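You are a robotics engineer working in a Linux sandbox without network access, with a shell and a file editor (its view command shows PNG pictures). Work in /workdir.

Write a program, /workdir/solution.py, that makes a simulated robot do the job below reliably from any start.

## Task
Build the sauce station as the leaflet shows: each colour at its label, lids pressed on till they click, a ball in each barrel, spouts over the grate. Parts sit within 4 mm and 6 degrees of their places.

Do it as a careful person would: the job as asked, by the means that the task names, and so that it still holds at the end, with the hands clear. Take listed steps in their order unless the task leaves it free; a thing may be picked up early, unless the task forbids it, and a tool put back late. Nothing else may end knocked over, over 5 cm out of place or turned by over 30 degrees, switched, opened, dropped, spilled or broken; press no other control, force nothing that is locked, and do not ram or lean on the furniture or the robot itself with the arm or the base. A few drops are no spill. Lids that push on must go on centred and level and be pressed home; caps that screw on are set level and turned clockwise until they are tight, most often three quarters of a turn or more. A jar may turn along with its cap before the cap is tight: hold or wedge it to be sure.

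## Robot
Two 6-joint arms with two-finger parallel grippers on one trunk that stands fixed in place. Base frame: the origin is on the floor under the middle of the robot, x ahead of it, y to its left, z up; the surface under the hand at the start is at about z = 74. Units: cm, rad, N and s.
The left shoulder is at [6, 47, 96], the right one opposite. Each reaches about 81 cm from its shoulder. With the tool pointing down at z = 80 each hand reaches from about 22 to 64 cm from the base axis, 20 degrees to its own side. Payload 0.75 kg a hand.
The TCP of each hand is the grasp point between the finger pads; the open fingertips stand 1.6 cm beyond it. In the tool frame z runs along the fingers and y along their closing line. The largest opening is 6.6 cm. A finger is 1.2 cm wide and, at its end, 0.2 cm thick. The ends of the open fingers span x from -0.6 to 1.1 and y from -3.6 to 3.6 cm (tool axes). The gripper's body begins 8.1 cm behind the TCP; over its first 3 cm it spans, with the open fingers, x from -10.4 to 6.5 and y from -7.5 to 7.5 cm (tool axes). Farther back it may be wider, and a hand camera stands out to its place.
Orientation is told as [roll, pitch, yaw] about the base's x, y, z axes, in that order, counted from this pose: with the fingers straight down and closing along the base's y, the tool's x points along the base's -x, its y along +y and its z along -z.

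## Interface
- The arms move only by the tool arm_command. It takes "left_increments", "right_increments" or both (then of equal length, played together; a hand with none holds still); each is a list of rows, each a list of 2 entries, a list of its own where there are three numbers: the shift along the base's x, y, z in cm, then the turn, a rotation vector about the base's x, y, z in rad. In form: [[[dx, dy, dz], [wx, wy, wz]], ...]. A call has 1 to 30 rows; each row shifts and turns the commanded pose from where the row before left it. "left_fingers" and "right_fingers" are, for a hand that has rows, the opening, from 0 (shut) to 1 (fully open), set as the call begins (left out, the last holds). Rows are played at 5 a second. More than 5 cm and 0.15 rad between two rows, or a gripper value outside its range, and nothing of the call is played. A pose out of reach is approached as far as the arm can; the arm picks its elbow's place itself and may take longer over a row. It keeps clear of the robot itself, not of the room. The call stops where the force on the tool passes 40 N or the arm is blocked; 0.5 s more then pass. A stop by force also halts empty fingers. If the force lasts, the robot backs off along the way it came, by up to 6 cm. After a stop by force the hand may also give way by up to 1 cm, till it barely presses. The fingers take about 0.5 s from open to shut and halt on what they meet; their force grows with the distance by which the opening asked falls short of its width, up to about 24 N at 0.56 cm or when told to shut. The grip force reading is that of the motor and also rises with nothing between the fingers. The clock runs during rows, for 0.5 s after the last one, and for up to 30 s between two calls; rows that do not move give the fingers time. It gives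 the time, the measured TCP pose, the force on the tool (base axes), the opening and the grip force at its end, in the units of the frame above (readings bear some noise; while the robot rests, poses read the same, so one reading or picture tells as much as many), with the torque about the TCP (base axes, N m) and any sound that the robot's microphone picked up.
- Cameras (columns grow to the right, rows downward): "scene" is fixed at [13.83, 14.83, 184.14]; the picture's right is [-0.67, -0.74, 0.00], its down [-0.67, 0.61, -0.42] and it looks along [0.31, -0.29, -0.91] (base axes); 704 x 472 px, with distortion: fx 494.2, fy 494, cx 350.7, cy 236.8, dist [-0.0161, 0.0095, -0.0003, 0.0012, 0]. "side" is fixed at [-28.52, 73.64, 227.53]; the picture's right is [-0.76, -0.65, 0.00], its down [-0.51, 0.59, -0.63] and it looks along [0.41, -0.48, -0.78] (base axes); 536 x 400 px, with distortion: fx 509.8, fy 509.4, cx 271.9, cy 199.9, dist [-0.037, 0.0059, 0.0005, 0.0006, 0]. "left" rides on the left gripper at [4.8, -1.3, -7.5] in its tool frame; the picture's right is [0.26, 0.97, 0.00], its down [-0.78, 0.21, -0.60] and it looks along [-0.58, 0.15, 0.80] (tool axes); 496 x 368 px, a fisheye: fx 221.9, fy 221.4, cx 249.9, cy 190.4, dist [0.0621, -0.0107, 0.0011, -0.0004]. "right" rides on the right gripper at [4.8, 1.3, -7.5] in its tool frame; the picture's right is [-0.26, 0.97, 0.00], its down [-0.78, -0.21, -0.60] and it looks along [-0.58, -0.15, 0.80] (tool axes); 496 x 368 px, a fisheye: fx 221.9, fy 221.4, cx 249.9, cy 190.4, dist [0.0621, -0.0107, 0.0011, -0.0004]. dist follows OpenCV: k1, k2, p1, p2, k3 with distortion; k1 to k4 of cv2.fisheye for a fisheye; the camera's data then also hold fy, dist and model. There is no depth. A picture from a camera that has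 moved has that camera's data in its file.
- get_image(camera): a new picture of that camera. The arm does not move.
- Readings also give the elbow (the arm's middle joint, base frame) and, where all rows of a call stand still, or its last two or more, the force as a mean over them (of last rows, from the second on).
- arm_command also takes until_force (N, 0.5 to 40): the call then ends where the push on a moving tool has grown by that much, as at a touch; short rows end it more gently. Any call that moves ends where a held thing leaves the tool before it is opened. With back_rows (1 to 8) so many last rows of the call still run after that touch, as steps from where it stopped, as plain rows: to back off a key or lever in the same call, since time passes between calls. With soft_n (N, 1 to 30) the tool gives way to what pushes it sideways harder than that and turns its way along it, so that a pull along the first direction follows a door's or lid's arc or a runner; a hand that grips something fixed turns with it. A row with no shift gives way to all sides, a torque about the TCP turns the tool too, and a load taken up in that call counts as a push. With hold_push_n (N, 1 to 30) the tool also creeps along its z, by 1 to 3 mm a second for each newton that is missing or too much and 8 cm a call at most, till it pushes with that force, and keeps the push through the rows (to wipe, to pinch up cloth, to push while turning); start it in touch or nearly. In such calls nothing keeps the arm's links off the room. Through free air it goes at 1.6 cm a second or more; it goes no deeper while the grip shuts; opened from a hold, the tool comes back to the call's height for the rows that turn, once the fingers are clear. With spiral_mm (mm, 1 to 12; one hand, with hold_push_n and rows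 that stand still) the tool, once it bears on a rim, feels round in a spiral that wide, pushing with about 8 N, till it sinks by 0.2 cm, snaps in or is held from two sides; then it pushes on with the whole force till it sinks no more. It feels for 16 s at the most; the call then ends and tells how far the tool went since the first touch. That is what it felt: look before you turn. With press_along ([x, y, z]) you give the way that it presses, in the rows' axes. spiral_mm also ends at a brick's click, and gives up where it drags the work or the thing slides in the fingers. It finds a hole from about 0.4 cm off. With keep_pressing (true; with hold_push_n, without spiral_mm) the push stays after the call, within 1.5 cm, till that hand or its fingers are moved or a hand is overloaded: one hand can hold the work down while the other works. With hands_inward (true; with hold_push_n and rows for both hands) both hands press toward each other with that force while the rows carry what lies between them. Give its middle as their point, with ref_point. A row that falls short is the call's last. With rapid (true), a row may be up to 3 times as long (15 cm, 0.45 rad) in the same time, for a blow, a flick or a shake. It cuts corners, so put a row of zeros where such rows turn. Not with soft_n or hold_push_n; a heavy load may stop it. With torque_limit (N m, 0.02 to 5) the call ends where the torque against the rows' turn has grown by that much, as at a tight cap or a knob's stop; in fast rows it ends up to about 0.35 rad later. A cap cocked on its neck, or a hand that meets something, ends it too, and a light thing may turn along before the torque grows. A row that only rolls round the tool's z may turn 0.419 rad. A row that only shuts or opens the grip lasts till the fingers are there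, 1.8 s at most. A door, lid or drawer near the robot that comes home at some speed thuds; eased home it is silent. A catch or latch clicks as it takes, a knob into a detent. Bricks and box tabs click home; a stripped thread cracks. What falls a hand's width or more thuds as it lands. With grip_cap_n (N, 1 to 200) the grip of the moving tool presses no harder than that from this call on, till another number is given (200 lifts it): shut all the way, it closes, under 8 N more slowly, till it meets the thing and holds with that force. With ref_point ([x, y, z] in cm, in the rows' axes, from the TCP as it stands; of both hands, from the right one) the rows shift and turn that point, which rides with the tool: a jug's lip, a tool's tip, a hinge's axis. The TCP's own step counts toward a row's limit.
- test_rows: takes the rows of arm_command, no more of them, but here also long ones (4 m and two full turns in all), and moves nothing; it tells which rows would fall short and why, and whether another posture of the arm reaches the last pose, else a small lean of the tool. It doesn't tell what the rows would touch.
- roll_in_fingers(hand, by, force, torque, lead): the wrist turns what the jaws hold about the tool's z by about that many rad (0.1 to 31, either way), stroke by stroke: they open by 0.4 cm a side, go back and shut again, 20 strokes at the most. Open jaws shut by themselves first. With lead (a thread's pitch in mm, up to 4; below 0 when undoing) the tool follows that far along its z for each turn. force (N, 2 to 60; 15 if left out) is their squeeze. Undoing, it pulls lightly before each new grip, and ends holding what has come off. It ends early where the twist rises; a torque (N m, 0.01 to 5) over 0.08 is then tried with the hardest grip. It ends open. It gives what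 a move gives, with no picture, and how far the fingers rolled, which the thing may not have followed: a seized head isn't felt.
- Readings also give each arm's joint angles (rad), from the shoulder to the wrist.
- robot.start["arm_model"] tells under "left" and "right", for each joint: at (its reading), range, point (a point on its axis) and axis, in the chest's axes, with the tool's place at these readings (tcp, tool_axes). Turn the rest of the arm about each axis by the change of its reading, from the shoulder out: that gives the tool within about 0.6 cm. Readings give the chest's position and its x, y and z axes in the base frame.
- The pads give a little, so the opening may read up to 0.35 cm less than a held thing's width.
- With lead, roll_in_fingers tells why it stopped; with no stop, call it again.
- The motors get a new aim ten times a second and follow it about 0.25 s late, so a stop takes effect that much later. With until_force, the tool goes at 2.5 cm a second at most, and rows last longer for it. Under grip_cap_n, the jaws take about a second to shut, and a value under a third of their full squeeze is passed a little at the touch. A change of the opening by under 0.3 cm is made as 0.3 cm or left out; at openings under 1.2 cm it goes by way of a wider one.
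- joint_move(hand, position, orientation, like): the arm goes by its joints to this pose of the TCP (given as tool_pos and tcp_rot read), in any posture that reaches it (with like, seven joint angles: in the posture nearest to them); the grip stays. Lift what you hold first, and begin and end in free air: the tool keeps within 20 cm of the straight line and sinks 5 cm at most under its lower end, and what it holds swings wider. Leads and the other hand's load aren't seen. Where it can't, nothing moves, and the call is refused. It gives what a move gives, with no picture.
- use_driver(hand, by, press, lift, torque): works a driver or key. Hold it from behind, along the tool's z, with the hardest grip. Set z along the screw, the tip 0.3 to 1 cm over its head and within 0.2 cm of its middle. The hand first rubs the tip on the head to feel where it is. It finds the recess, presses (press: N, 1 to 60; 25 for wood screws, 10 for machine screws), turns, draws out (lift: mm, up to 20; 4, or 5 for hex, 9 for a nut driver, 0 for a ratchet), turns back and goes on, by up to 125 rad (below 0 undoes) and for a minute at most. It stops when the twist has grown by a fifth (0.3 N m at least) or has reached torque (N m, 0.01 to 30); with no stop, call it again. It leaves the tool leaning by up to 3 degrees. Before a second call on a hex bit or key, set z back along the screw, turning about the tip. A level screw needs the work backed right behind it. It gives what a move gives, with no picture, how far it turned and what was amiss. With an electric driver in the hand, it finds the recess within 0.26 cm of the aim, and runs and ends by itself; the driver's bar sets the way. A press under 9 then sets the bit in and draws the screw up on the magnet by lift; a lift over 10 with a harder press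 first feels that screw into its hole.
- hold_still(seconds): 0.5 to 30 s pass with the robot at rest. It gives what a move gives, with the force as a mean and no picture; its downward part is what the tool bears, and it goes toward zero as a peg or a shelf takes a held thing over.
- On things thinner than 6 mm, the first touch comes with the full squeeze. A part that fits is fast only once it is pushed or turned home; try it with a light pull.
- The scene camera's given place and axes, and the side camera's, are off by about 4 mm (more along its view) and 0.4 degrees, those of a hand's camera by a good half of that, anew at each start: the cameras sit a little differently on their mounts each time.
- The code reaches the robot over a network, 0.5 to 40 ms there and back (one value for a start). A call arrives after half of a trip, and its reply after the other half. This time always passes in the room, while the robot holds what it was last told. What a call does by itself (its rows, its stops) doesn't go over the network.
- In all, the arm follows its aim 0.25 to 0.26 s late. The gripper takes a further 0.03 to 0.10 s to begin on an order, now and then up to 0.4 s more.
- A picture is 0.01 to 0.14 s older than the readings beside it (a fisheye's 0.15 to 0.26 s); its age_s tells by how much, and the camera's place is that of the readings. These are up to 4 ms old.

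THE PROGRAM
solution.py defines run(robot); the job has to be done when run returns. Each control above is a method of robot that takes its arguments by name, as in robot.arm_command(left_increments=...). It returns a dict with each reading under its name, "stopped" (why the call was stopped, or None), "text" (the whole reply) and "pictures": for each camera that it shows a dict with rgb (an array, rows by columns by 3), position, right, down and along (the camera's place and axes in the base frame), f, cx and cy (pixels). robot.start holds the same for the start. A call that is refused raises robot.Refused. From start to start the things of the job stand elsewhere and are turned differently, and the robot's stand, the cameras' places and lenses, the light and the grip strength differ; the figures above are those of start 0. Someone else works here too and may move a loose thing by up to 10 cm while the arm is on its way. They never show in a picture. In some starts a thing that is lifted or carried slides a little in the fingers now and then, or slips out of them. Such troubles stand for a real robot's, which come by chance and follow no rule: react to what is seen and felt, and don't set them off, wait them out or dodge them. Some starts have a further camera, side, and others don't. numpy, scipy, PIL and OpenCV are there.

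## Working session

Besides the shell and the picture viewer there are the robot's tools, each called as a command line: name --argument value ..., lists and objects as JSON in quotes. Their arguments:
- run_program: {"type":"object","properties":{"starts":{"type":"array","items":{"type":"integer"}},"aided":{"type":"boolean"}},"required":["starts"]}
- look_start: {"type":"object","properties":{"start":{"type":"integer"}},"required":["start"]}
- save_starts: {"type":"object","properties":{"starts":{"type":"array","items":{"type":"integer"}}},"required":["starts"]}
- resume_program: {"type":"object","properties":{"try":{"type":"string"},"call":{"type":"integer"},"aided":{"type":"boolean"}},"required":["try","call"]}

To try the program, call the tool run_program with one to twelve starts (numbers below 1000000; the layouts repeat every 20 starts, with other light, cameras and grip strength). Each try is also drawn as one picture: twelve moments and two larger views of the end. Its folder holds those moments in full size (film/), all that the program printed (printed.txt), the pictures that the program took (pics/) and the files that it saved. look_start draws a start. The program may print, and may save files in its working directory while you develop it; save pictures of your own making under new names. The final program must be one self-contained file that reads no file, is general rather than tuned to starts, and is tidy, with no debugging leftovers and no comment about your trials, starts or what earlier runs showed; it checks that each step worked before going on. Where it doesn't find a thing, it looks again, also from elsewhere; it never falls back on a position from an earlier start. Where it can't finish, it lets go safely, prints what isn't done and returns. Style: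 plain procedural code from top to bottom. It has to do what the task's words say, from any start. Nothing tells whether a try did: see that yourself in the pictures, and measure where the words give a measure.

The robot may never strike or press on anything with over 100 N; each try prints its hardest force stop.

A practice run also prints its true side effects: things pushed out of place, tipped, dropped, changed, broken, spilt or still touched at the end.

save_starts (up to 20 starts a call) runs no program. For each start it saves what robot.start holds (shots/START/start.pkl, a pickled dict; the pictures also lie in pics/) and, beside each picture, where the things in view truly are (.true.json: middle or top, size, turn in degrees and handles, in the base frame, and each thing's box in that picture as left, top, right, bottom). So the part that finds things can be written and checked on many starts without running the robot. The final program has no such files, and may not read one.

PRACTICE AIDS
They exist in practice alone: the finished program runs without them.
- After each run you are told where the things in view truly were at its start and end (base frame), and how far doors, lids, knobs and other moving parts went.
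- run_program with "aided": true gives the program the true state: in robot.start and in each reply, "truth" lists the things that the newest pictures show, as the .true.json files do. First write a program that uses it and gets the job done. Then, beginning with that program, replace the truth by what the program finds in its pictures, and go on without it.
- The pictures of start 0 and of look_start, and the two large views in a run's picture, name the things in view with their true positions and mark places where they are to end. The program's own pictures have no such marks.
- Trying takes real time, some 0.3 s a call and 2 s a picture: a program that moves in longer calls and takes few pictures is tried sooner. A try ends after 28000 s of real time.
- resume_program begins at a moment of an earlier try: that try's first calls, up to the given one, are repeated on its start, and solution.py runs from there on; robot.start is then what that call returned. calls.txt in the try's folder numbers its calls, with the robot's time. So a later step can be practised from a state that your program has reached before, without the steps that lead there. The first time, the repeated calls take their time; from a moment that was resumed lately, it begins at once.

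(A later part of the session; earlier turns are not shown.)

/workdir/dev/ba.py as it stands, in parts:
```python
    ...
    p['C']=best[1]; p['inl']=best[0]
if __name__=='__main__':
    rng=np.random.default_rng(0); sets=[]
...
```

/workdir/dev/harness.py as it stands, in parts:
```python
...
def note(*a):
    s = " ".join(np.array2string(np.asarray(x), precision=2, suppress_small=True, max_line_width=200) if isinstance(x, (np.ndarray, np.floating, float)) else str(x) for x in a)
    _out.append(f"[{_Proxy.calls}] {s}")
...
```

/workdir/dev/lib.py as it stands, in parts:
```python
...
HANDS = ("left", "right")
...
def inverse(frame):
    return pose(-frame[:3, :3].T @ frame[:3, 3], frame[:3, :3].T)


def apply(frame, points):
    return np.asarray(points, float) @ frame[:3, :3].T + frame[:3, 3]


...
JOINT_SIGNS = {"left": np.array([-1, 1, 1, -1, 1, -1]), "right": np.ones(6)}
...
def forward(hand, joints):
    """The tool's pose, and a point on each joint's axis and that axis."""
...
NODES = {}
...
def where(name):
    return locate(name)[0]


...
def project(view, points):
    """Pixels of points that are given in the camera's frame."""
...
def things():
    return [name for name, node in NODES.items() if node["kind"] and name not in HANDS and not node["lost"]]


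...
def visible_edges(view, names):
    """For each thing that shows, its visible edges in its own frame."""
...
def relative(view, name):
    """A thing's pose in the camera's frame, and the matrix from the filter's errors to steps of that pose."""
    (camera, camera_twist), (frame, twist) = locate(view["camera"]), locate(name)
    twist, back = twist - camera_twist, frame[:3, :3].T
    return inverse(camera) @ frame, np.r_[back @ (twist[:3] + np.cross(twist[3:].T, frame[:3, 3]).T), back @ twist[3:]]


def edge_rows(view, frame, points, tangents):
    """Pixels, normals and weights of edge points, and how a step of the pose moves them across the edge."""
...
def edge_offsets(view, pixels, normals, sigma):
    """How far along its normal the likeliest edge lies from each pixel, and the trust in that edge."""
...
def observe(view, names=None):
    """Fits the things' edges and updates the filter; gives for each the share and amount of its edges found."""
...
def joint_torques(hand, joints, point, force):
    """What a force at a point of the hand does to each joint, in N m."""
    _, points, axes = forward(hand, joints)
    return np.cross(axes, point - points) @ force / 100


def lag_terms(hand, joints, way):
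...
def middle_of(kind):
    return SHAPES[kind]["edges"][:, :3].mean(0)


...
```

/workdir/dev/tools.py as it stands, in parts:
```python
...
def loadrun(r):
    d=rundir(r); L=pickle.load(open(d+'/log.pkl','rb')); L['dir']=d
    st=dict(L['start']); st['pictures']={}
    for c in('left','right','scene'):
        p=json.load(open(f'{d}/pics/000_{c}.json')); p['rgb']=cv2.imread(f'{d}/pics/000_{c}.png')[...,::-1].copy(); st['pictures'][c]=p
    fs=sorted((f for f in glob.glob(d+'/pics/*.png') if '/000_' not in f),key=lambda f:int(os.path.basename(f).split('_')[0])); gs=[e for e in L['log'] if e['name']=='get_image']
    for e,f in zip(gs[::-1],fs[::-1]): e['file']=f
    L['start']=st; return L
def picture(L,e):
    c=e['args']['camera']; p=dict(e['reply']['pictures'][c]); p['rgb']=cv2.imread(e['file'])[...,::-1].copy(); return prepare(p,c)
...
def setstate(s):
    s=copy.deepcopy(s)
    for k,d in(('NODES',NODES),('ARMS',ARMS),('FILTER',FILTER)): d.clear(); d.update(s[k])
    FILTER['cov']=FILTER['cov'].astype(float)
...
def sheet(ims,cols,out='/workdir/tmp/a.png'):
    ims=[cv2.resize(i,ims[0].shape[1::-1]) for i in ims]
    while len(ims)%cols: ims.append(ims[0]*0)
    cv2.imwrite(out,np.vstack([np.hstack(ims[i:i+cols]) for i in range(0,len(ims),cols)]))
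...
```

View /workdir/runs/009_start58/film.png

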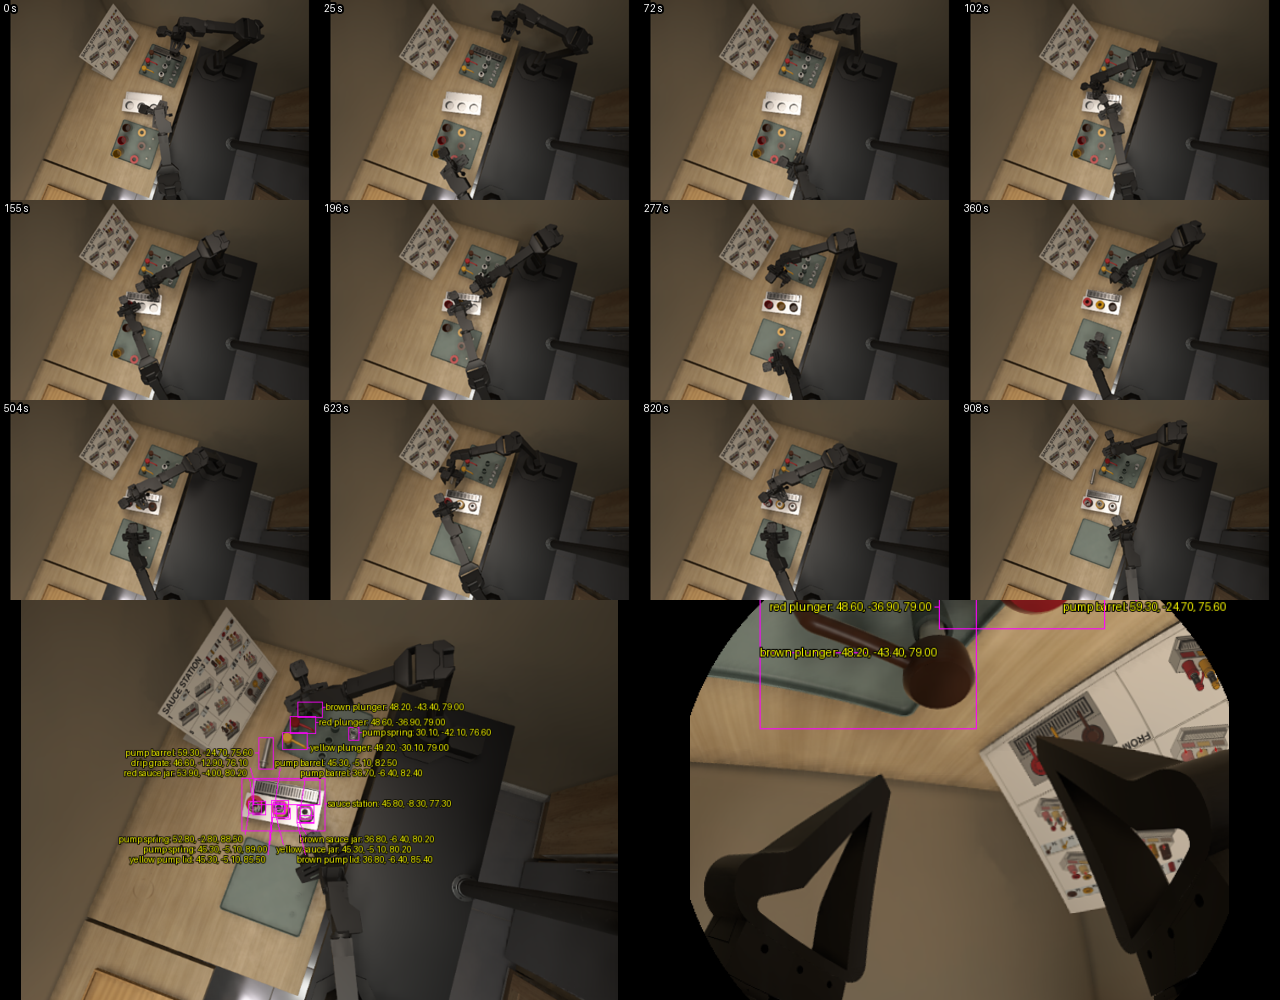

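```bash
cd /workdir && cat > dev/see.py <<'E'
from tools import *
# see.py RUN cols size item...   item = call[:thing[:half cm[:z]]][+]   (+ draws the fitted edges)
def atcall(L,c):
    return [e for e in L['log'] if e['name']=='get_image' and e['call']>=c][0]
def tile(L,item,size):
    over=item.endswith('+'); p=item.rstrip('+').split(':'); e=atcall(L,int(p[0])); setstate(e['state']); v=picture(L,e)
    if over: v['report']=observe(v)
    own=NODES[v['camera']]['parent']; c=np.array([v['cx'],v['cy']]); h=184
    if len(p)>1:
        n=p[1].replace('_',' '); pt=apply(where(n),(0,0,float(p[3])) if len(p)>3 else middle_of(NODES[n]['kind'])); loc=apply(inverse(where(v['camera'])),pt)
        c=project(v,loc); h=v['f']*(float(p[2]) if len(p)>2 else 6)/np.linalg.norm(loc)
    s=size/2/h; M=np.array([[s,0,size/2-s*c[0]],[0,s,size/2-s*c[1]]])
    im=cv2.warpAffine((255*(v['rgb'][...,::-1]/255.)**.75).astype(np.uint8),M,(size,size),flags=cv2.INTER_CUBIC)
    if over:
        for n,ed in visible_edges(v,things()).items():
            px,nr,w,_=edge_rows(v,relative(v,n)[0],*ed[:2]); off,wo=edge_offsets(v,px,nr,.7)
            for u,o,k in zip(px@M[:,:2].T+M[:,2],off,wo): cv2.circle(im,tuple(np.round(u*16).astype(int).tolist()),16,(0,255,0) if k>.1 and abs(o)<1.1 else (255,0,255),-1,cv2.LINE_AA,4)
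    im=(im[::-1,::-1] if own else im).copy(); cv2.putText(im,f"{e['call']} {v['camera'][:1]}",(4,16),0,.55,(0,255,255),1); return im
if __name__=='__main__':
    Ls={}; run_=sys.argv[1]; ims=[]
    for it in sys.argv[4:]:
        if it[0]=='@': run_=it[1:]; continue
        if run_ not in Ls: Ls[run_]=loadrun(run_)
        ims.append(tile(Ls[run_],it,int(sys.argv[3])))
    sheet(ims,int(sys.argv[2]))
E
./py dev/see.py 58 4 330 44:grate:14 48:grate:14+ 49:grate:14+ 66:jar_1:9+ 172:lid_0:6+ 173:lid_0:5+ 175:lid_0:5 183:lid_0:5 203:lid_2:5+ 205:lid_2:5 236:lid_1:5 245:lid_1:5
./py - <<'E'
from tools import *
for r in(38,58):
    L=loadrun(r); seen={}
    for e in L['log']:
        if e['name']=='get_image':
            for t in e['reply']['truth']:
                if 'grate' in t['name'] or 'lid' in t['name'] or 'station' in t['name']:
                    k=(t['centre'],t['tilt'],t['foot_top_z'],t['size'],t['yaw'])
                    if seen.get(t['name'])!=k and (t['centre'][2]<77.5 or 85<t['centre'][2]<86.5): print(r,e['call'],t['name'],*k)
                    seen[t['name']]=k
E
```

```text
38 6 sauce station [45.2, -7.6, 77.3] 0 [74.0, 80.6] [27.0, 15.3, 6.6] 12.0
38 190 sauce station [45.6, -8.6, 77.3] 0 [74.0, 80.6] [27.0, 15.3, 6.6] 8.0
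38 194 sauce station [45.5, -9.0, 77.3] 0 [74.0, 80.6] [27.0, 15.3, 6.6] 6.0
58 6 sauce station [45.2, -7.6, 77.3] 0 [74.0, 80.6] [27.0, 15.3, 6.6] 12.0
58 178 sauce station [45.8, -8.3, 77.3] 0 [74.0, 80.6] [27.0, 15.3, 6.6] 8.0
```

View /workdir/tmp/a.png

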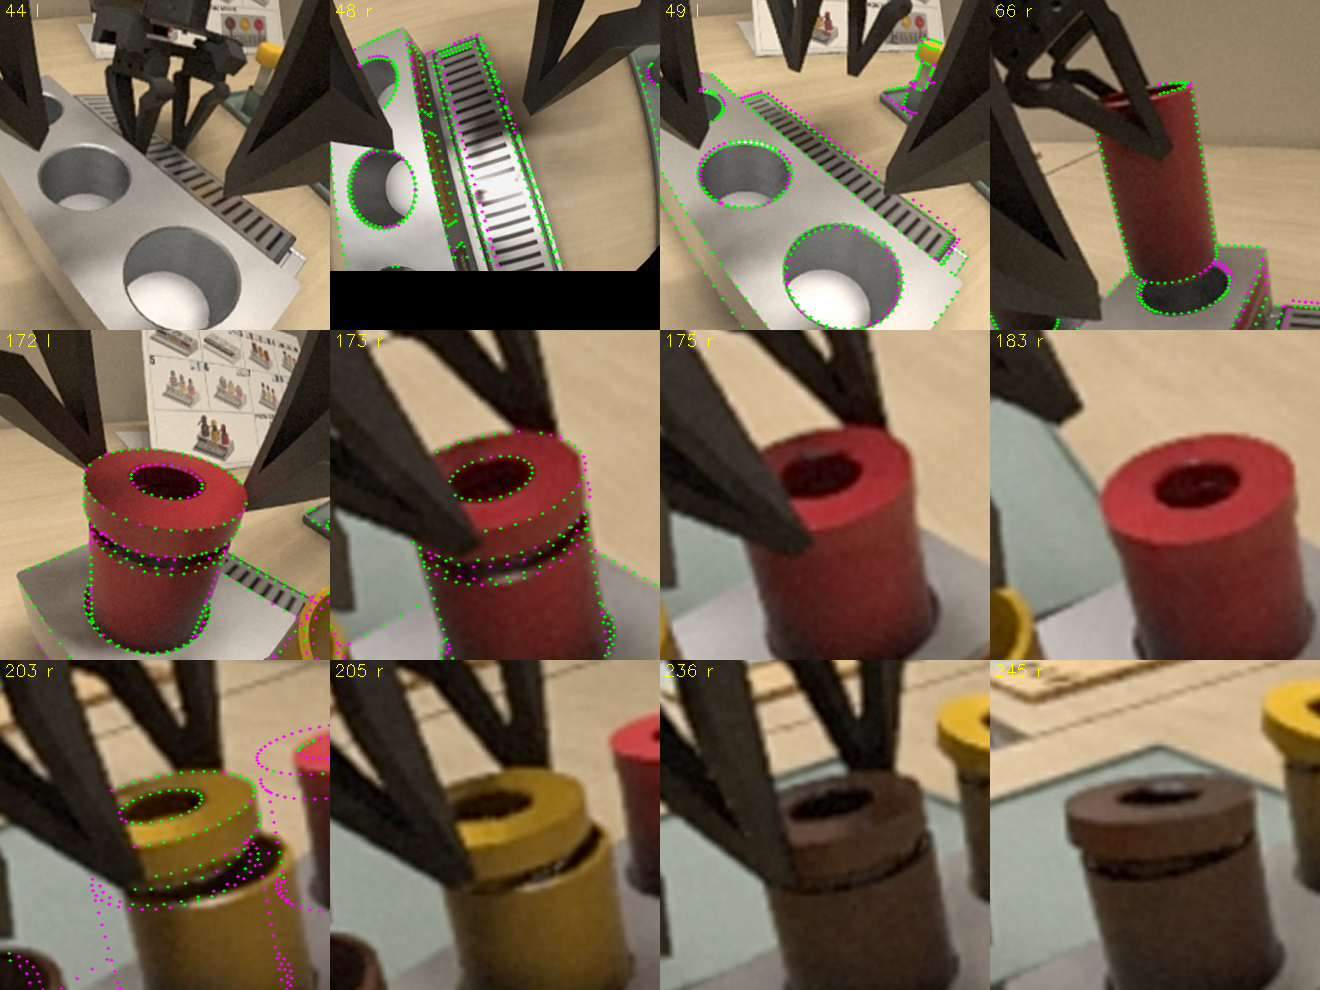

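```bash
cd /workdir && sed -i 's/if isinstance(x, (np.ndarray, np.floating, float)) else str(x)/if isinstance(x, (np.ndarray, np.floating, float)) else str([None if y is None else round(float(y), 2) for y in x]) if isinstance(x, list) else str(x)/' dev/harness.py; cat > dev/n.sh <<'E'
#!/bin/bash
# n.sh START from to [regex]: notes between two calls
d=$(ls -d /workdir/runs/*_start$1 | tail -1)
awk -v a=$2 -v b=$3 -F'[][]' '/^\[/{c=$2+0} c>=a&&c<=b' $d/notes.txt | grep -E "${4:-.}" | sed -E 's/([0-9]\.[0-9]{2})[0-9]+/\1/g; s/ +/ /g; s/\[ /[/g' | cut -c1-150 | tr '\n' ';' | sed 's/;\[/ [/g'; echo
E
chmod +x dev/n.sh; dev/n.sh 58 374 600 'before|grip|missing|search|lifted|placed|lowered|STOP|plan plu'; echo; dev/n.sh 38 150 700 'grip|missing|search|lifted|placed|lowered|STOP|press|heard'
```

```text
[375] before ball 2 0.09 [375] missing ball 2 0.09 [375] search ball 2 left camera [0.68 0.29 0.26 0.24] [29.9 14.22 74.73] [377] before ball 2 0.73 [379] before ball 2 0.5 [382] at grip [-0. -0.04 0.04] [383] grip ball 1.37 [386] lifted ball 2 0.17 1.37 [397] lowered [-0.06 -0. 0.02] 0.56 [-0.04 -0.02 0.01] [403] before ball 1 0.54 [405] before ball 1 0.44 [409] at grip [-0.02 0.03 0.13] [410] grip ball 1.37 [413] lifted ball 1 0.4 1.37 [440] lowered [-0.16 -0.02 -0.1 ] 0.16 [-0.16 -0.02 -0.1 ] [446] before ball 0 0.5 [448] before ball 0 0.31 [448] missing ball 0 0.31 [448] search ball 0 left camera [0.48 0.33 0.2 0.16] [29.87 27.98 74.47] [450] before ball 0 0.45 [452] before ball 0 0.43 [455] at grip [0.01 0.09 0.01] [456] grip ball 1.37 [459] lifted ball 0 0.42 1.37 [473] lowered [0.05 0. -0.27] 0.43 [0.05 -0. -0.28] [478] before spring 0 0.61 [480] before spring 0 0.51 [482] at grip [-0.06 -0.02 -0.08] [483] grip spring 3.27 [486] lifted spring 0 0.51 3.27 [502] lowered [-0.03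 -0.03 -0.14] 0.4 [-0.03 -0.03 -0.17] [507] placed spring 0 [0.63, 0.41] [-0.02 0.04 -0.04] 0.19 [510] before spring 1 0.61 [512] before spring 1 0.61 [513] at grip [0.09 0.03 0.09] [514] grip spring 3.19 [517] lifted spring 1 0.48 3.19 [535] lowered [0.2 -0.03 -0.13] 0.38 [0.19 -0.03 -0.13] [540] placed spring 1 [0.62, 0.48] [-0. -0.07 0.12] 0.54 [543] before spring 2 0.52 [545] before spring 2 0.49 [546] at grip [0.03 0.02 -0.01] [547] grip spring 3.23 [548] STOPPED stopped in row 6 (right hand): the held thing left the tool; the commanded pose is now the measured one [551] lifted spring 2 0.02 0. [566] lowered [0.05 0.08 -0.14] 0.09 [0.05 0.08 -0.15] [571] placed spring 2 [0.34, 0.09] [0. -0. -0.] 0.01 [571] plan plunger 1 7. 30. [573] before plunger 1 0.27 [573] missing plunger 1 0.27 [573] search plunger 1 right camera [0.57 0.5 0.49 0.43] [50.79 -42.52 74.5 ] [573] plan plunger 1 6.44 40. [575] before plunger 1 0.28 [575] missing plunger 1 0.28 [575] search plunger 1 right camera [0.28 0.25 0.25 0.24] [55.89 -46.05 74.02] [575] plan plunger 1 6.54 40. [577] before plunger 1 0.27 [577] missing plunger 1 0.27 [577] search plunger 1 right camera [0.27 0.26 0.25 0.25] [55.71 -45.91 74. ];

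[151] lowered [0.35 -0.13 0.71] 0.68 [0.28 -0.1 0.78] [156] placed jar 2 [0.56, 0.75] [0.01 -0.05 0.85] 0.24 [166] at grip [0.01 -0.1 -0.08] [167] grip lid 5.55 [170] lifted lid 0 0.66 5.55 [186] lowered [0.07 -0.11 0.13] 0.61 [0.05 -0.1 0.12] [187] STOPPED stopped in row 12 (left hand): the force on the tool passed its limit at 41 N (the readings are from after the stop); the commanded pose [188] press 28 [5.7 -4.6 -1.5] [-1.46 2.78 -4.18]  [190] pressed [0.22 1.49 -2.5 ] None [0.22 1.49 -2.5 ] [195] placed lid 0 [-0.00, 0.10] [-0. 0. 0.] 0. [204] at grip [-0.09 0.08 0.02] [205] grip lid 5.58 [208] lifted lid 2 0.61 5.58 [226] lowered [0.29 -0.3 0.72] 0.64 [0.27 -0.29 0.75] [227] press 28 [4.9 -6.6 15.7] [-1.62 2.13 -4.85] nts allow a turn about the tool's z of: [2.79, -3.14] [229] pressed [-1.03 0.77 -3.09] None [-1.02 0.78 -3.09] [234] placed lid 2 [0.13, 0.08] [0. -0. 0.] 0. [240] at grip [-0.06 0.05 -0.08] [241] grip lid 5.49 [244] lifted lid 1 0.64 5.49 [275] lowered [-0.01 -0.12 0.56] 0.56 [0.02 -0.1 0.66] [276] press 28 [11. -13.9 30.3] [-0.15 0.54 -0.18] ow a turn about the tool's z of: [2.96, -2.96] [278] pressed [-0.13 0.08 0.44] 0.41 [-0.11 0.07 0.44] [283] placed lid 1 [0.39, 0.31] [0.18 0.21 0.2 ] 0.79 [287] missing plunger 2 0.36 [287] search plunger 2 right camera [0.61 0.59 0.58 0.53] [51.32 -43.5 74.56] [289] at grip [0.08 0.02 0.09] [290] grip barrel 2.33 [293] lifted barrel 1 0.65 2.33 [307] STOPPED stopped in row 12 (right hand): the force on the tool passed its limit at 40 N (the readings are from after the stop); the commanded pos [309] lowered [2.28 2.76 9.62] 0.03 [2.27 2.76 9.62] [314] placed barrel 1 [None, 0.11] [-0. -0. 0.] 0. [319] at grip [0.03 0.08 0.06] [320] grip barrel 2.29 [323] lifted barrel 0 0.7 2.29 [348] lowered [0.06 0.1 -0.2 ] 0.29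 [0.04 0.09 -0.19] [353] placed barrel 0 [0.79, 0.34] [0.1 -0. -0.28] 0.42 [360] at grip [0.01 -0. 0.07] [361] grip barrel 2.26 [362] STOPPED stopped in row 7 (right hand): the held thing left the tool; the commanded pose is now the measured one [365] lifted barrel 2 0.3 0. [395] lowered [-0. 0.01 -0.18] 0.04 [-0. 0.01 -0.18] [400] placed barrel 2 [0.33, 0.28] [-0.1 0.04 -0.3 ] 2.2 [407] at grip [0.06 -0.02 -0.04] [408] grip ball 1.33 [411] lifted ball 2 0.2 1.33 [424] lowered [-0.05 -0.01 -0.19] 0.31 [-0.06 -0. -0.18] [437] at grip [-0.38 -0.45 -0.06] [438] grip ball 1.33 [441] lifted ball 1 0.05 1.33 [473] lowered [0.01 0.02 -0.02] 0.04 [0.01 0.02 -0.02] [485] at grip [-0.03 -0.05 0.1 ] [486] grip ball 1.33 [489] lifted ball 0 0.43 1.33 [511] lowered [0.08 -0.12 0.18] 0.31 [0.08 -0.12 0.18] [516] missing plunger 0 0.16 [516] search plunger 0 right camera [0.62 0.5 0.47 0.46] [53.5 -29.91 74.58] [522] at grip [0.02 -0.04 -0.02] [523] grip spring 3.22 [526] lifted spring 0 0.55 3.22 [542] lowered [0.12 -0.03 0.07] 0.43 [0.16 -0.02 0.08] [547] placed spring 0 [-0.00, 0.17] [0. 0. -0.] 0.01 [550] missing plunger 2 0.28 [550] search plunger 2 right camera [0.36 0.33 0.33 0.33] [41.61 -45.7 74.6 ] [552] missing plunger 2 -0.01 [552] search plunger 2 right camera [0.42 0.41 0.38 0.36] [58.75 -41.83 74.26] [556] at grip [-0.05 -0.09 -0.02] [557] grip spring 3.19 [560] lifted spring 1 0.53 3.19 [572] lowered [0.05 0.15 -0.07] 0.34 [0.06 0.13 -0.02] [577] placed spring 1 [0.64, 0.39] [-0.1 0.07 -0.04] 0.94 [580] missing plunger 0 0.11 [580] missing plunger 1 0.07 [580] missing spring 2 0.06 [580] missing plunger 2 0.06 [580] search plunger 0 right camera [0.53 0.52 0.48 0.48] [49.78 -31.52 74.64] [580] search plunger 1 right camera [0.54 0.48 0.48 0.47] [50.09 -37.57 74.58] [580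] search spring 2 right camera [0.7 0.68 0.68 0.67] [29.5 -45.06 74.61] [580] search plunger 2 right camera [0.58 0.47 0.46 0.39] [50.97 -37.82 74.51] [586] at grip [-0.04 0.03 -0. ] [587] grip spring 3.22 [590] lifted spring 2 0.56 3.22 [606] lowered [0.25 0.23 0.59] 0.21 [0.25 0.23 0.59] [611] placed spring 2 [0.14, 0.14] [0. 0. -0.] 0.05 [621] at grip [-0. 0.12 -0.04] [622] grip plunger 3.47 [625] lifted plunger 1 0.46 3.47;
```

```bash
cd /workdir && cat > dev/calls.py <<'E'
from tools import *
L=loadrun(sys.argv[1]); a,b=int(sys.argv[2]),int(sys.argv[3])
for e in L['log']:
    if a<=e['call']<=b:
        r=e['reply']
        if e['name']=='get_image':
            if len(sys.argv)>4: print(e['call'],'pic',[(t['centre'],t['tilt']) for t in r.get('truth',[]) if sys.argv[4] in t['name']])
            continue
        h='left' if 'left_increments' in e['args'] or e['args'].get('hand')=='left' else 'right'
        rows=np.array(e['args'].get(h+'_increments',[[[0,0,0],[0,0,0]]]))
        print(e['call'],e['name'][:5],h[0],len(rows),'sum',rows.sum(0)[0],'t',r['time'],'pos',r[h+'_tool_pos'],'q',np.delete(r[h+'_joint angles'],2),'F',np.round(r[h+'_force']).astype(int),'w',r[h+'_gripper_width'],r[h+'_finger_force'],(r['stopped'] or '')[:60],r['text'].split('heard')[1][:30] if 'heard' in r['text'] else '')
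E
./py dev/calls.py 58 545 551 spring; ./py dev/calls.py 38 359 365 barrel; ./py dev/calls.py 58 173 178;./py dev/calls.py 38 186 189; ./py dev/calls.py 38 226 228
```

```text
545 pic [([52.8, -2.8, 88.5], 0), ([45.3, -5.1, 89.0], 0), ([30.1, -42.3, 76.6], 0)]
546 arm_c r 6 sum [-0.05  0.06 -2.91] t 856.0 pos [30.4, -42.37, 78.62] q [ 0.22  0.14  2.49 -0.08  0.5   0.12] F [2 2 4] w 4.79 0.1  
547 arm_c r 6 sum [0 0 0] t 857.9 pos [30.39, -42.37, 78.59] q [ 0.22  0.14  2.49 -0.08  0.5   0.12] F [3 1 5] w 3.23 20.3  
548 arm_c r 7 sum [ 1.   -0.05  5.56] t 860.0 pos [30.43, -42.57, 83.13] q [ 0.22 -0.02  2.46 -0.07  0.69  0.11] F [-4 -1 -1] w 0.0 16.6 stopped in row 6 (right hand): the held thing left the tool; 
549 joint r 1 sum [0 0 0] t 860.7 pos [30.43, -42.56, 83.13] q [ 0.22 -0.02  2.46 -0.07  0.69  0.11] F [-1  0  1] w 0.0 16.6  
550 arm_c r 5 sum [ 0.4  -0.1   3.58] t 862.3 pos [30.49, -42.61, 86.1] q [ 0.22 -0.11  2.43 -0.07  0.81  0.11] F [ 0  0 -8] w 0.0 16.3  
551 pic [([52.8, -2.8, 88.5], 0), ([45.3, -5.1, 89.0], 0), ([30.1, -42.1, 76.6], 0)]
359 arm_c r 6 sum [ 0.03  0.18 -2.71] t 556.0 pos [38.02, -42.8, 86.75] q [ 0.18  0.1   2.13 -0.09  0.93  0.05] F [1 0 5] w 4.0 0.0  
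360 arm_c r 3 sum [ 0.27 -0.17  1.06] t 557.1 pos [37.93, -42.9, 86.7] q [ 0.18  0.1   2.14 -0.1   0.92  0.05] F [ 8  2 -3] w 4.0 0.1  
361 arm_c r 6 sum [0 0 0] t 559.1 pos [37.9, -42.94, 86.71] q [ 0.18  0.1   2.14 -0.1   0.92  0.05] F [8 1 0] w 2.26 32.8  
362 arm_c r 7 sum [ 0.21 -0.13  4.76] t 561.4 pos [37.95, -43.07, 91.08] q [ 0.18  0.02  2.08 -0.1   1.07  0.05] F [1 0 1] w 0.0 25.9 stopped in row 7 (right hand): the held thing left the tool; 
363 joint r 1 sum [0 0 0] t 562.1 pos [37.94, -43.07, 91.07] q [ 0.18  0.02  2.08 -0.1   1.07  0.05] F [-1  0  0] w 0.0 25.7  
364 arm_c r 4 sum [ 0.18 -0.03  3.73] t 563.5 pos [37.89, -43.16, 93.89] q [ 0.18 -0.03  2.03 -0.1   1.16  0.05] F [ 0  0 -6] w 0.0 25.5  
365 pic [([44.7, -4.7, 81.6], 0), ([52.0, 5.6, 76.1], 81), ([37.6, -42.7, 80.4], 0)]
174 arm_c l 7 sum [-0.1   0.07 -1.73] t 294.3 pos [52.86, -3.14, 87.17] q [ 0.82  0.91  0.88 -0.02  0.71 -0.06] F [-7  8  6] w 5.51 20.9  
176 arm_c l 13 sum [-2.59  2.68 -7.31] t 297.8 pos [51.12, -0.94, 82.33] q [ 0.82  0.94  0.92 -0.01  0.79 -0.07] F [-4  6 18] w 3.91 20.8  : snap
177 arm_c l 5 sum [ 2.65 -2.5   7.68] t 299.4 pos [51.85, -2.18, 83.6] q [ 0.82  0.95  0.9  -0.02  0.74 -0.07] F [-18  17  -6] w 3.76 16.7  
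187 arm_c l 13 sum [-2.74  2.59 -7.36] t 308.6 pos [51.11, -0.12, 82.34] q [ 0.81  0.93  0.94 -0.01  0.8  -0.07] F [-3  6  3] w 0.0 25.2 stopped in row 12 (left hand): the force on the tool passed  : snap
stops so far: 1, the ha
188 joint l 1 sum [0 0 0] t 309.4 pos [51.16, -0.07, 82.35] q [ 0.81  0.93  0.94 -0.    0.8  -0.07] F [ 6 -5 -2] w 0.0 24.8  
189 arm_c l 5 sum [ 1.19 -2.3   2.36] t 310.9 pos [52.88, -1.4, 84.01] q [ 0.81  0.93  0.92 -0.03  0.71 -0.05] F [1 7 0] w 0.0 25.4  
227 arm_c l 13 sum [-1.7   2.54 -5.6 ] t 364.8 pos [43.06, -3.12, 82.21] q [ 0.92  0.9   0.97  0.05  0.94 -0.16] F [ 5 -7 16] w 4.74 32.3  
228 arm_c l 5 sum [ 1.97 -2.62  6.56] t 366.3 pos [43.5, -4.31, 83.2] q [ 0.93  0.9   0.95  0.04  0.9  -0.16] F [-12  14  -2] w 4.74 32.4  
```

```bash
cd /workdir && cat > tmp/t6.py <<'E'
from tools import *
for r in (38,58):
  L=loadrun(r); G=L['log']
  for h in HANDS:
    D=[];T=[];C=[];Ld=[]
    for e,n in zip(G,G[1:]):
        if e['name']!='arm_command' or h+'_increments' not in e['args'] or e['reply']['stopped']: continue
        st=n['state']['ARMS'] if 'ARMS' in n['state'] else n['state']
        rp=e['reply']; q=np.array(rp[h+'_joint angles'])[[0,1,3,4,5,6]]*JOINT_SIGNS[h]
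        tool,pts,ax=forward(h,q); F=np.array(rp.get(h+'_mean force',rp[h+'_force'])); M=np.array(rp[h+'_moment'])
        T.append(-(joint_torques(h,q,tool[:3,3],F)+ax@M)); D.append(st[h]['aim']-q); C.append(e['call']); Ld.append(lag_terms(h,q,np.zeros(6))[:,1])
    D,T,Ld=np.array(D),np.array(T),np.array(Ld)
    out=[]
    for j in range(6):
        A=np.c_[D[:,j],Ld[:,j],np.ones(len(D))]; x=np.linalg.lstsq(A,T[:,j],rcond=None)[0]; out.append(f'K={x[0]:.0f} L={x[1]:.2f} c={x[2]:.2f} res={np.std(A@x-T[:,j]):.2f}')
    print(r,h,' | '.join(out))
    for c in (176,227,276,175,236,205,226,275):
        for k in np.nonzero(np.array(C)==c)[0]: print(c,'d',D[k]*1e3,'tau',T[k])
E
./py tmp/t6.py
```

```text
38 left K=2 L=0.00 c=-0.09 res=0.60 | K=4 L=0.14 c=-0.81 res=2.53 | K=-1 L=-0.23 c=0.94 res=2.58 | K=-0 L=0.19 c=-0.01 res=0.19 | K=3 L=-0.59 c=0.13 res=1.59 | K=0 L=-2.32 c=0.00 res=0.03
227 d [ -0.11 -56.41 -32.34  -2.77 -63.3   -0.44] tau [-0.13 10.23  7.02 -0.14  2.02 -0.01]
276 d [ -7.9   -5.66  -6.02  21.44 -14.9    1.58] tau [-1.8  20.71 15.79 -0.73  5.71 -0.01]
236 d [ 1.95 -3.76  5.37 -5.76 -8.16  2.76] tau [ 0.25  1.54  1.27  0.17  0.08 -0.03]
205 d [  -2.55 -148.97  -20.96   97.35   92.21 -123.54] tau [-0.38  0.53  1.64  0.14  0.65 -0.02]
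38 right K=1 L=0.00 c=-0.03 res=0.43 | K=1 L=-0.06 c=0.30 res=1.82 | K=12 L=-0.20 c=1.05 res=2.55 | K=0 L=0.18 c=0.02 res=0.18 | K=3 L=0.44 c=0.07 res=1.73 | K=0 L=1.02 c=0.00 res=0.04
58 left K=0 L=0.00 c=-0.06 res=0.36 | K=5 L=-0.04 c=0.59 res=2.42 | K=-1 L=-0.36 c=1.16 res=2.27 | K=-0 L=0.24 c=-0.01 res=0.18 | K=4 L=0.06 c=-0.17 res=1.45 | K=-0 L=1.94 c=-0.02 res=0.07
176 d [ -2.98 -39.35 -40.56   6.61 -83.01  -2.61] tau [-0.82 11.23  5.43 -0.65  0.8  -0.25]
227 d [ -12.08   11.24   91.28    6.93 -122.63  -34.08] tau [ 0.19 -2.41 -4.46  0.19 -3.41 -0.02]
58 right K=0 L=0.00 c=0.02 res=0.36 | K=-1 L=-0.05 c=0.30 res=2.09 | K=13 L=-0.37 c=1.69 res=2.60 | K=0 L=0.18 c=0.02 res=0.17 | K=2 L=0.73 c=0.03 res=1.79 | K=0 L=-0.36 c=-0.01 res=0.06
276 d [  9.56 -69.09 -17.87 -21.06 -26.25  21.4 ] tau [-0.58 -1.6  -0.02 -0.11  0.53  0.04]
275 d [  0.24 -70.46  -0.05 -20.16  -6.26   8.  ] tau [ 0.19  0.45 -0.62  0.11 -0.6   0.04]
```

```bash
cd /workdir && sed -i "s/st=n\['state'\]\['ARMS'\] if 'ARMS' in n\['state'\] else n\['state'\]/st=e['state']\n        if len(e['args'][h+'_increments'])==30: continue/; s/(176,227,276,175,236,205,226,275)/(176,227,276,174)/" tmp/t6.py && ./py tmp/t6.py
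```

```text
38 left K=42 L=0.00 c=-0.09 res=0.53 | K=51 L=0.07 c=1.61 res=2.24 | K=146 L=0.02 c=0.06 res=1.96 | K=1 L=0.13 c=-0.01 res=0.19 | K=-2 L=-0.51 c=0.20 res=1.54 | K=0 L=-1.47 c=0.00 res=0.03
227 d [-0.11 11.95 14.7   0.36  3.35 -7.26] tau [-0.13 10.23  7.02 -0.14  2.02 -0.01]
276 d [ -7.9   59.09  37.07 -10.84  26.21  -2.39] tau [-1.8  20.71 15.79 -0.73  5.71 -0.01]
174 d [  1.96 -16.75   7.22 -14.48 -10.3    7.91] tau [-0.24  1.78  1.04 -0.08  0.13 -0.  ]
38 right K=52 L=0.00 c=-0.03 res=0.38 | K=40 L=0.08 c=0.31 res=1.67 | K=196 L=0.16 c=0.38 res=1.67 | K=-4 L=0.07 c=0.03 res=0.18 | K=-80 L=0.41 c=-0.05 res=1.59 | K=1 L=1.00 c=-0.00 res=0.04
58 left K=24 L=0.00 c=-0.03 res=0.34 | K=72 L=-0.06 c=2.51 res=1.80 | K=114 L=0.39 c=-0.38 res=1.84 | K=0 L=0.14 c=-0.01 res=0.19 | K=23 L=0.75 c=-0.25 res=1.37 | K=4 L=12.24 c=-0.05 res=0.06
176 d [ -2.98  32.6    9.66 -11.44   3.47  -9.03] tau [-0.82 11.23  5.43 -0.65  0.8  -0.25]
174 d [ -0.02   0.94   1.52  -5.64 -12.25   2.44] tau [-0.53  3.    0.03 -0.14 -1.12 -0.02]
58 right K=26 L=0.00 c=0.01 res=0.33 | K=41 L=0.06 c=0.79 res=1.92 | K=226 L=0.37 c=-0.45 res=1.57 | K=0 L=0.23 c=0.01 res=0.17 | K=-43 L=-0.04 c=0.07 res=1.70 | K=2 L=0.10 c=-0.01 res=0.06
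276 d [  4.24 -69.46  -2.05 -21.16 -18.26  15.  ] tau [-0.58 -1.6  -0.02 -0.11  0.53  0.04]
```

```bash
cd /workdir && ./py dev/see.py 58 4 330 573:plunger_1:9+ 363:barrel_1:7+ 364:barrel_1:8+ 386:ball_2:3+ 394:ball_2:3 395:ball_2:3+ 377:ball_2:3 534:spring_1:5+ @38 625:plunger_1:11+ 625:plunger_1:11 340:barrel_0:4:0 619:plunger_1:10+
```

```text
(no output)
```

View /workdir/tmp/a.png

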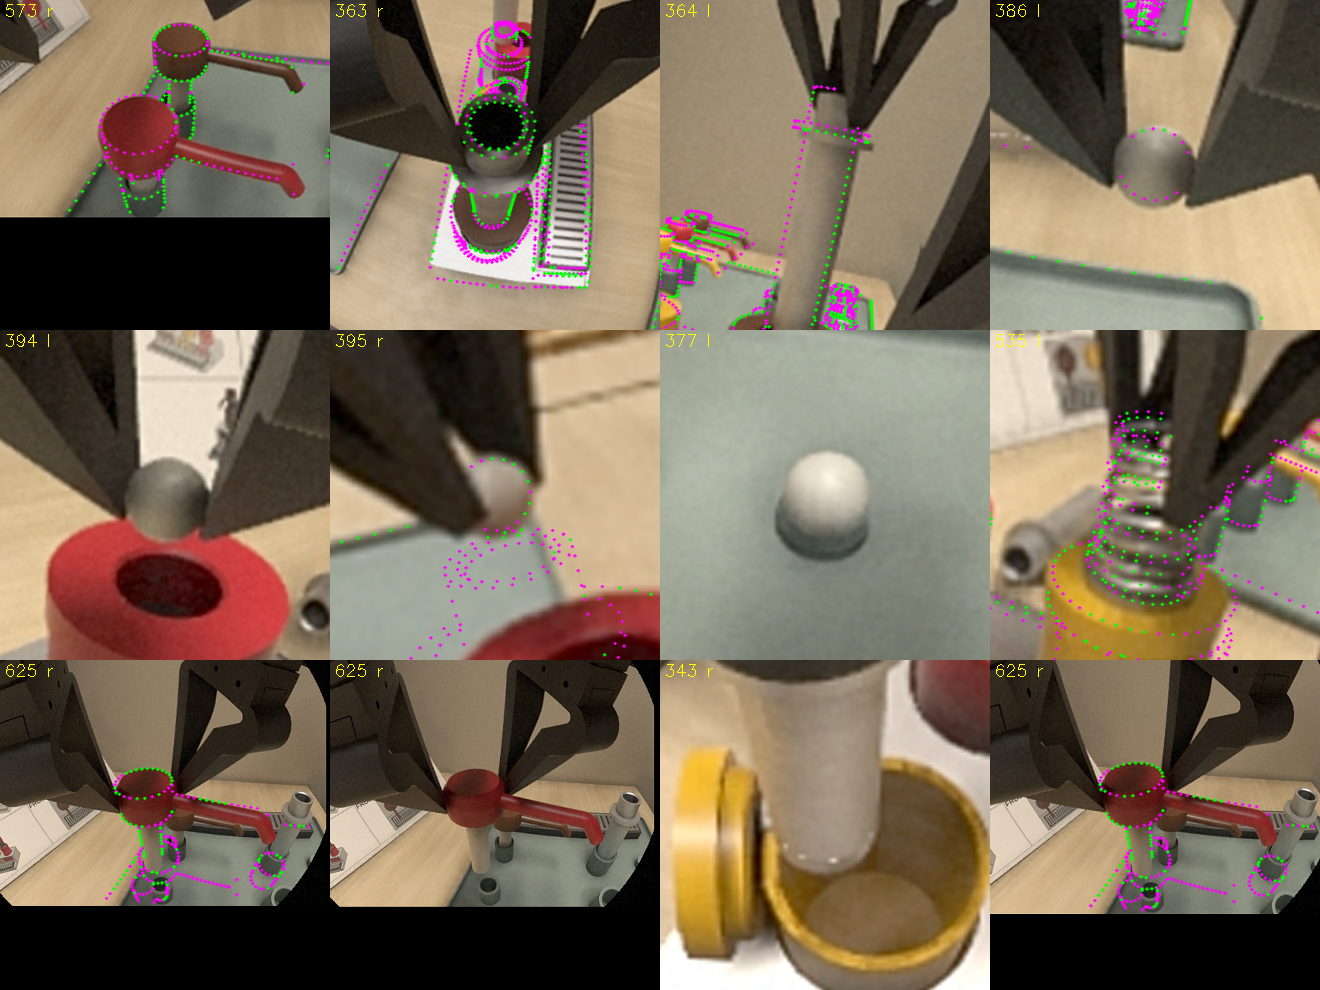

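```bash
cd /workdir && ./py dev/see.py 58 3 440 573:plunger_1:7:7 545:spring_2:3.5 486:spring_0:3.5 @38 625:plunger_1:7:6 615:plunger_1:7:6 321:barrel_0:5:10 
```

```text
(no output)
```

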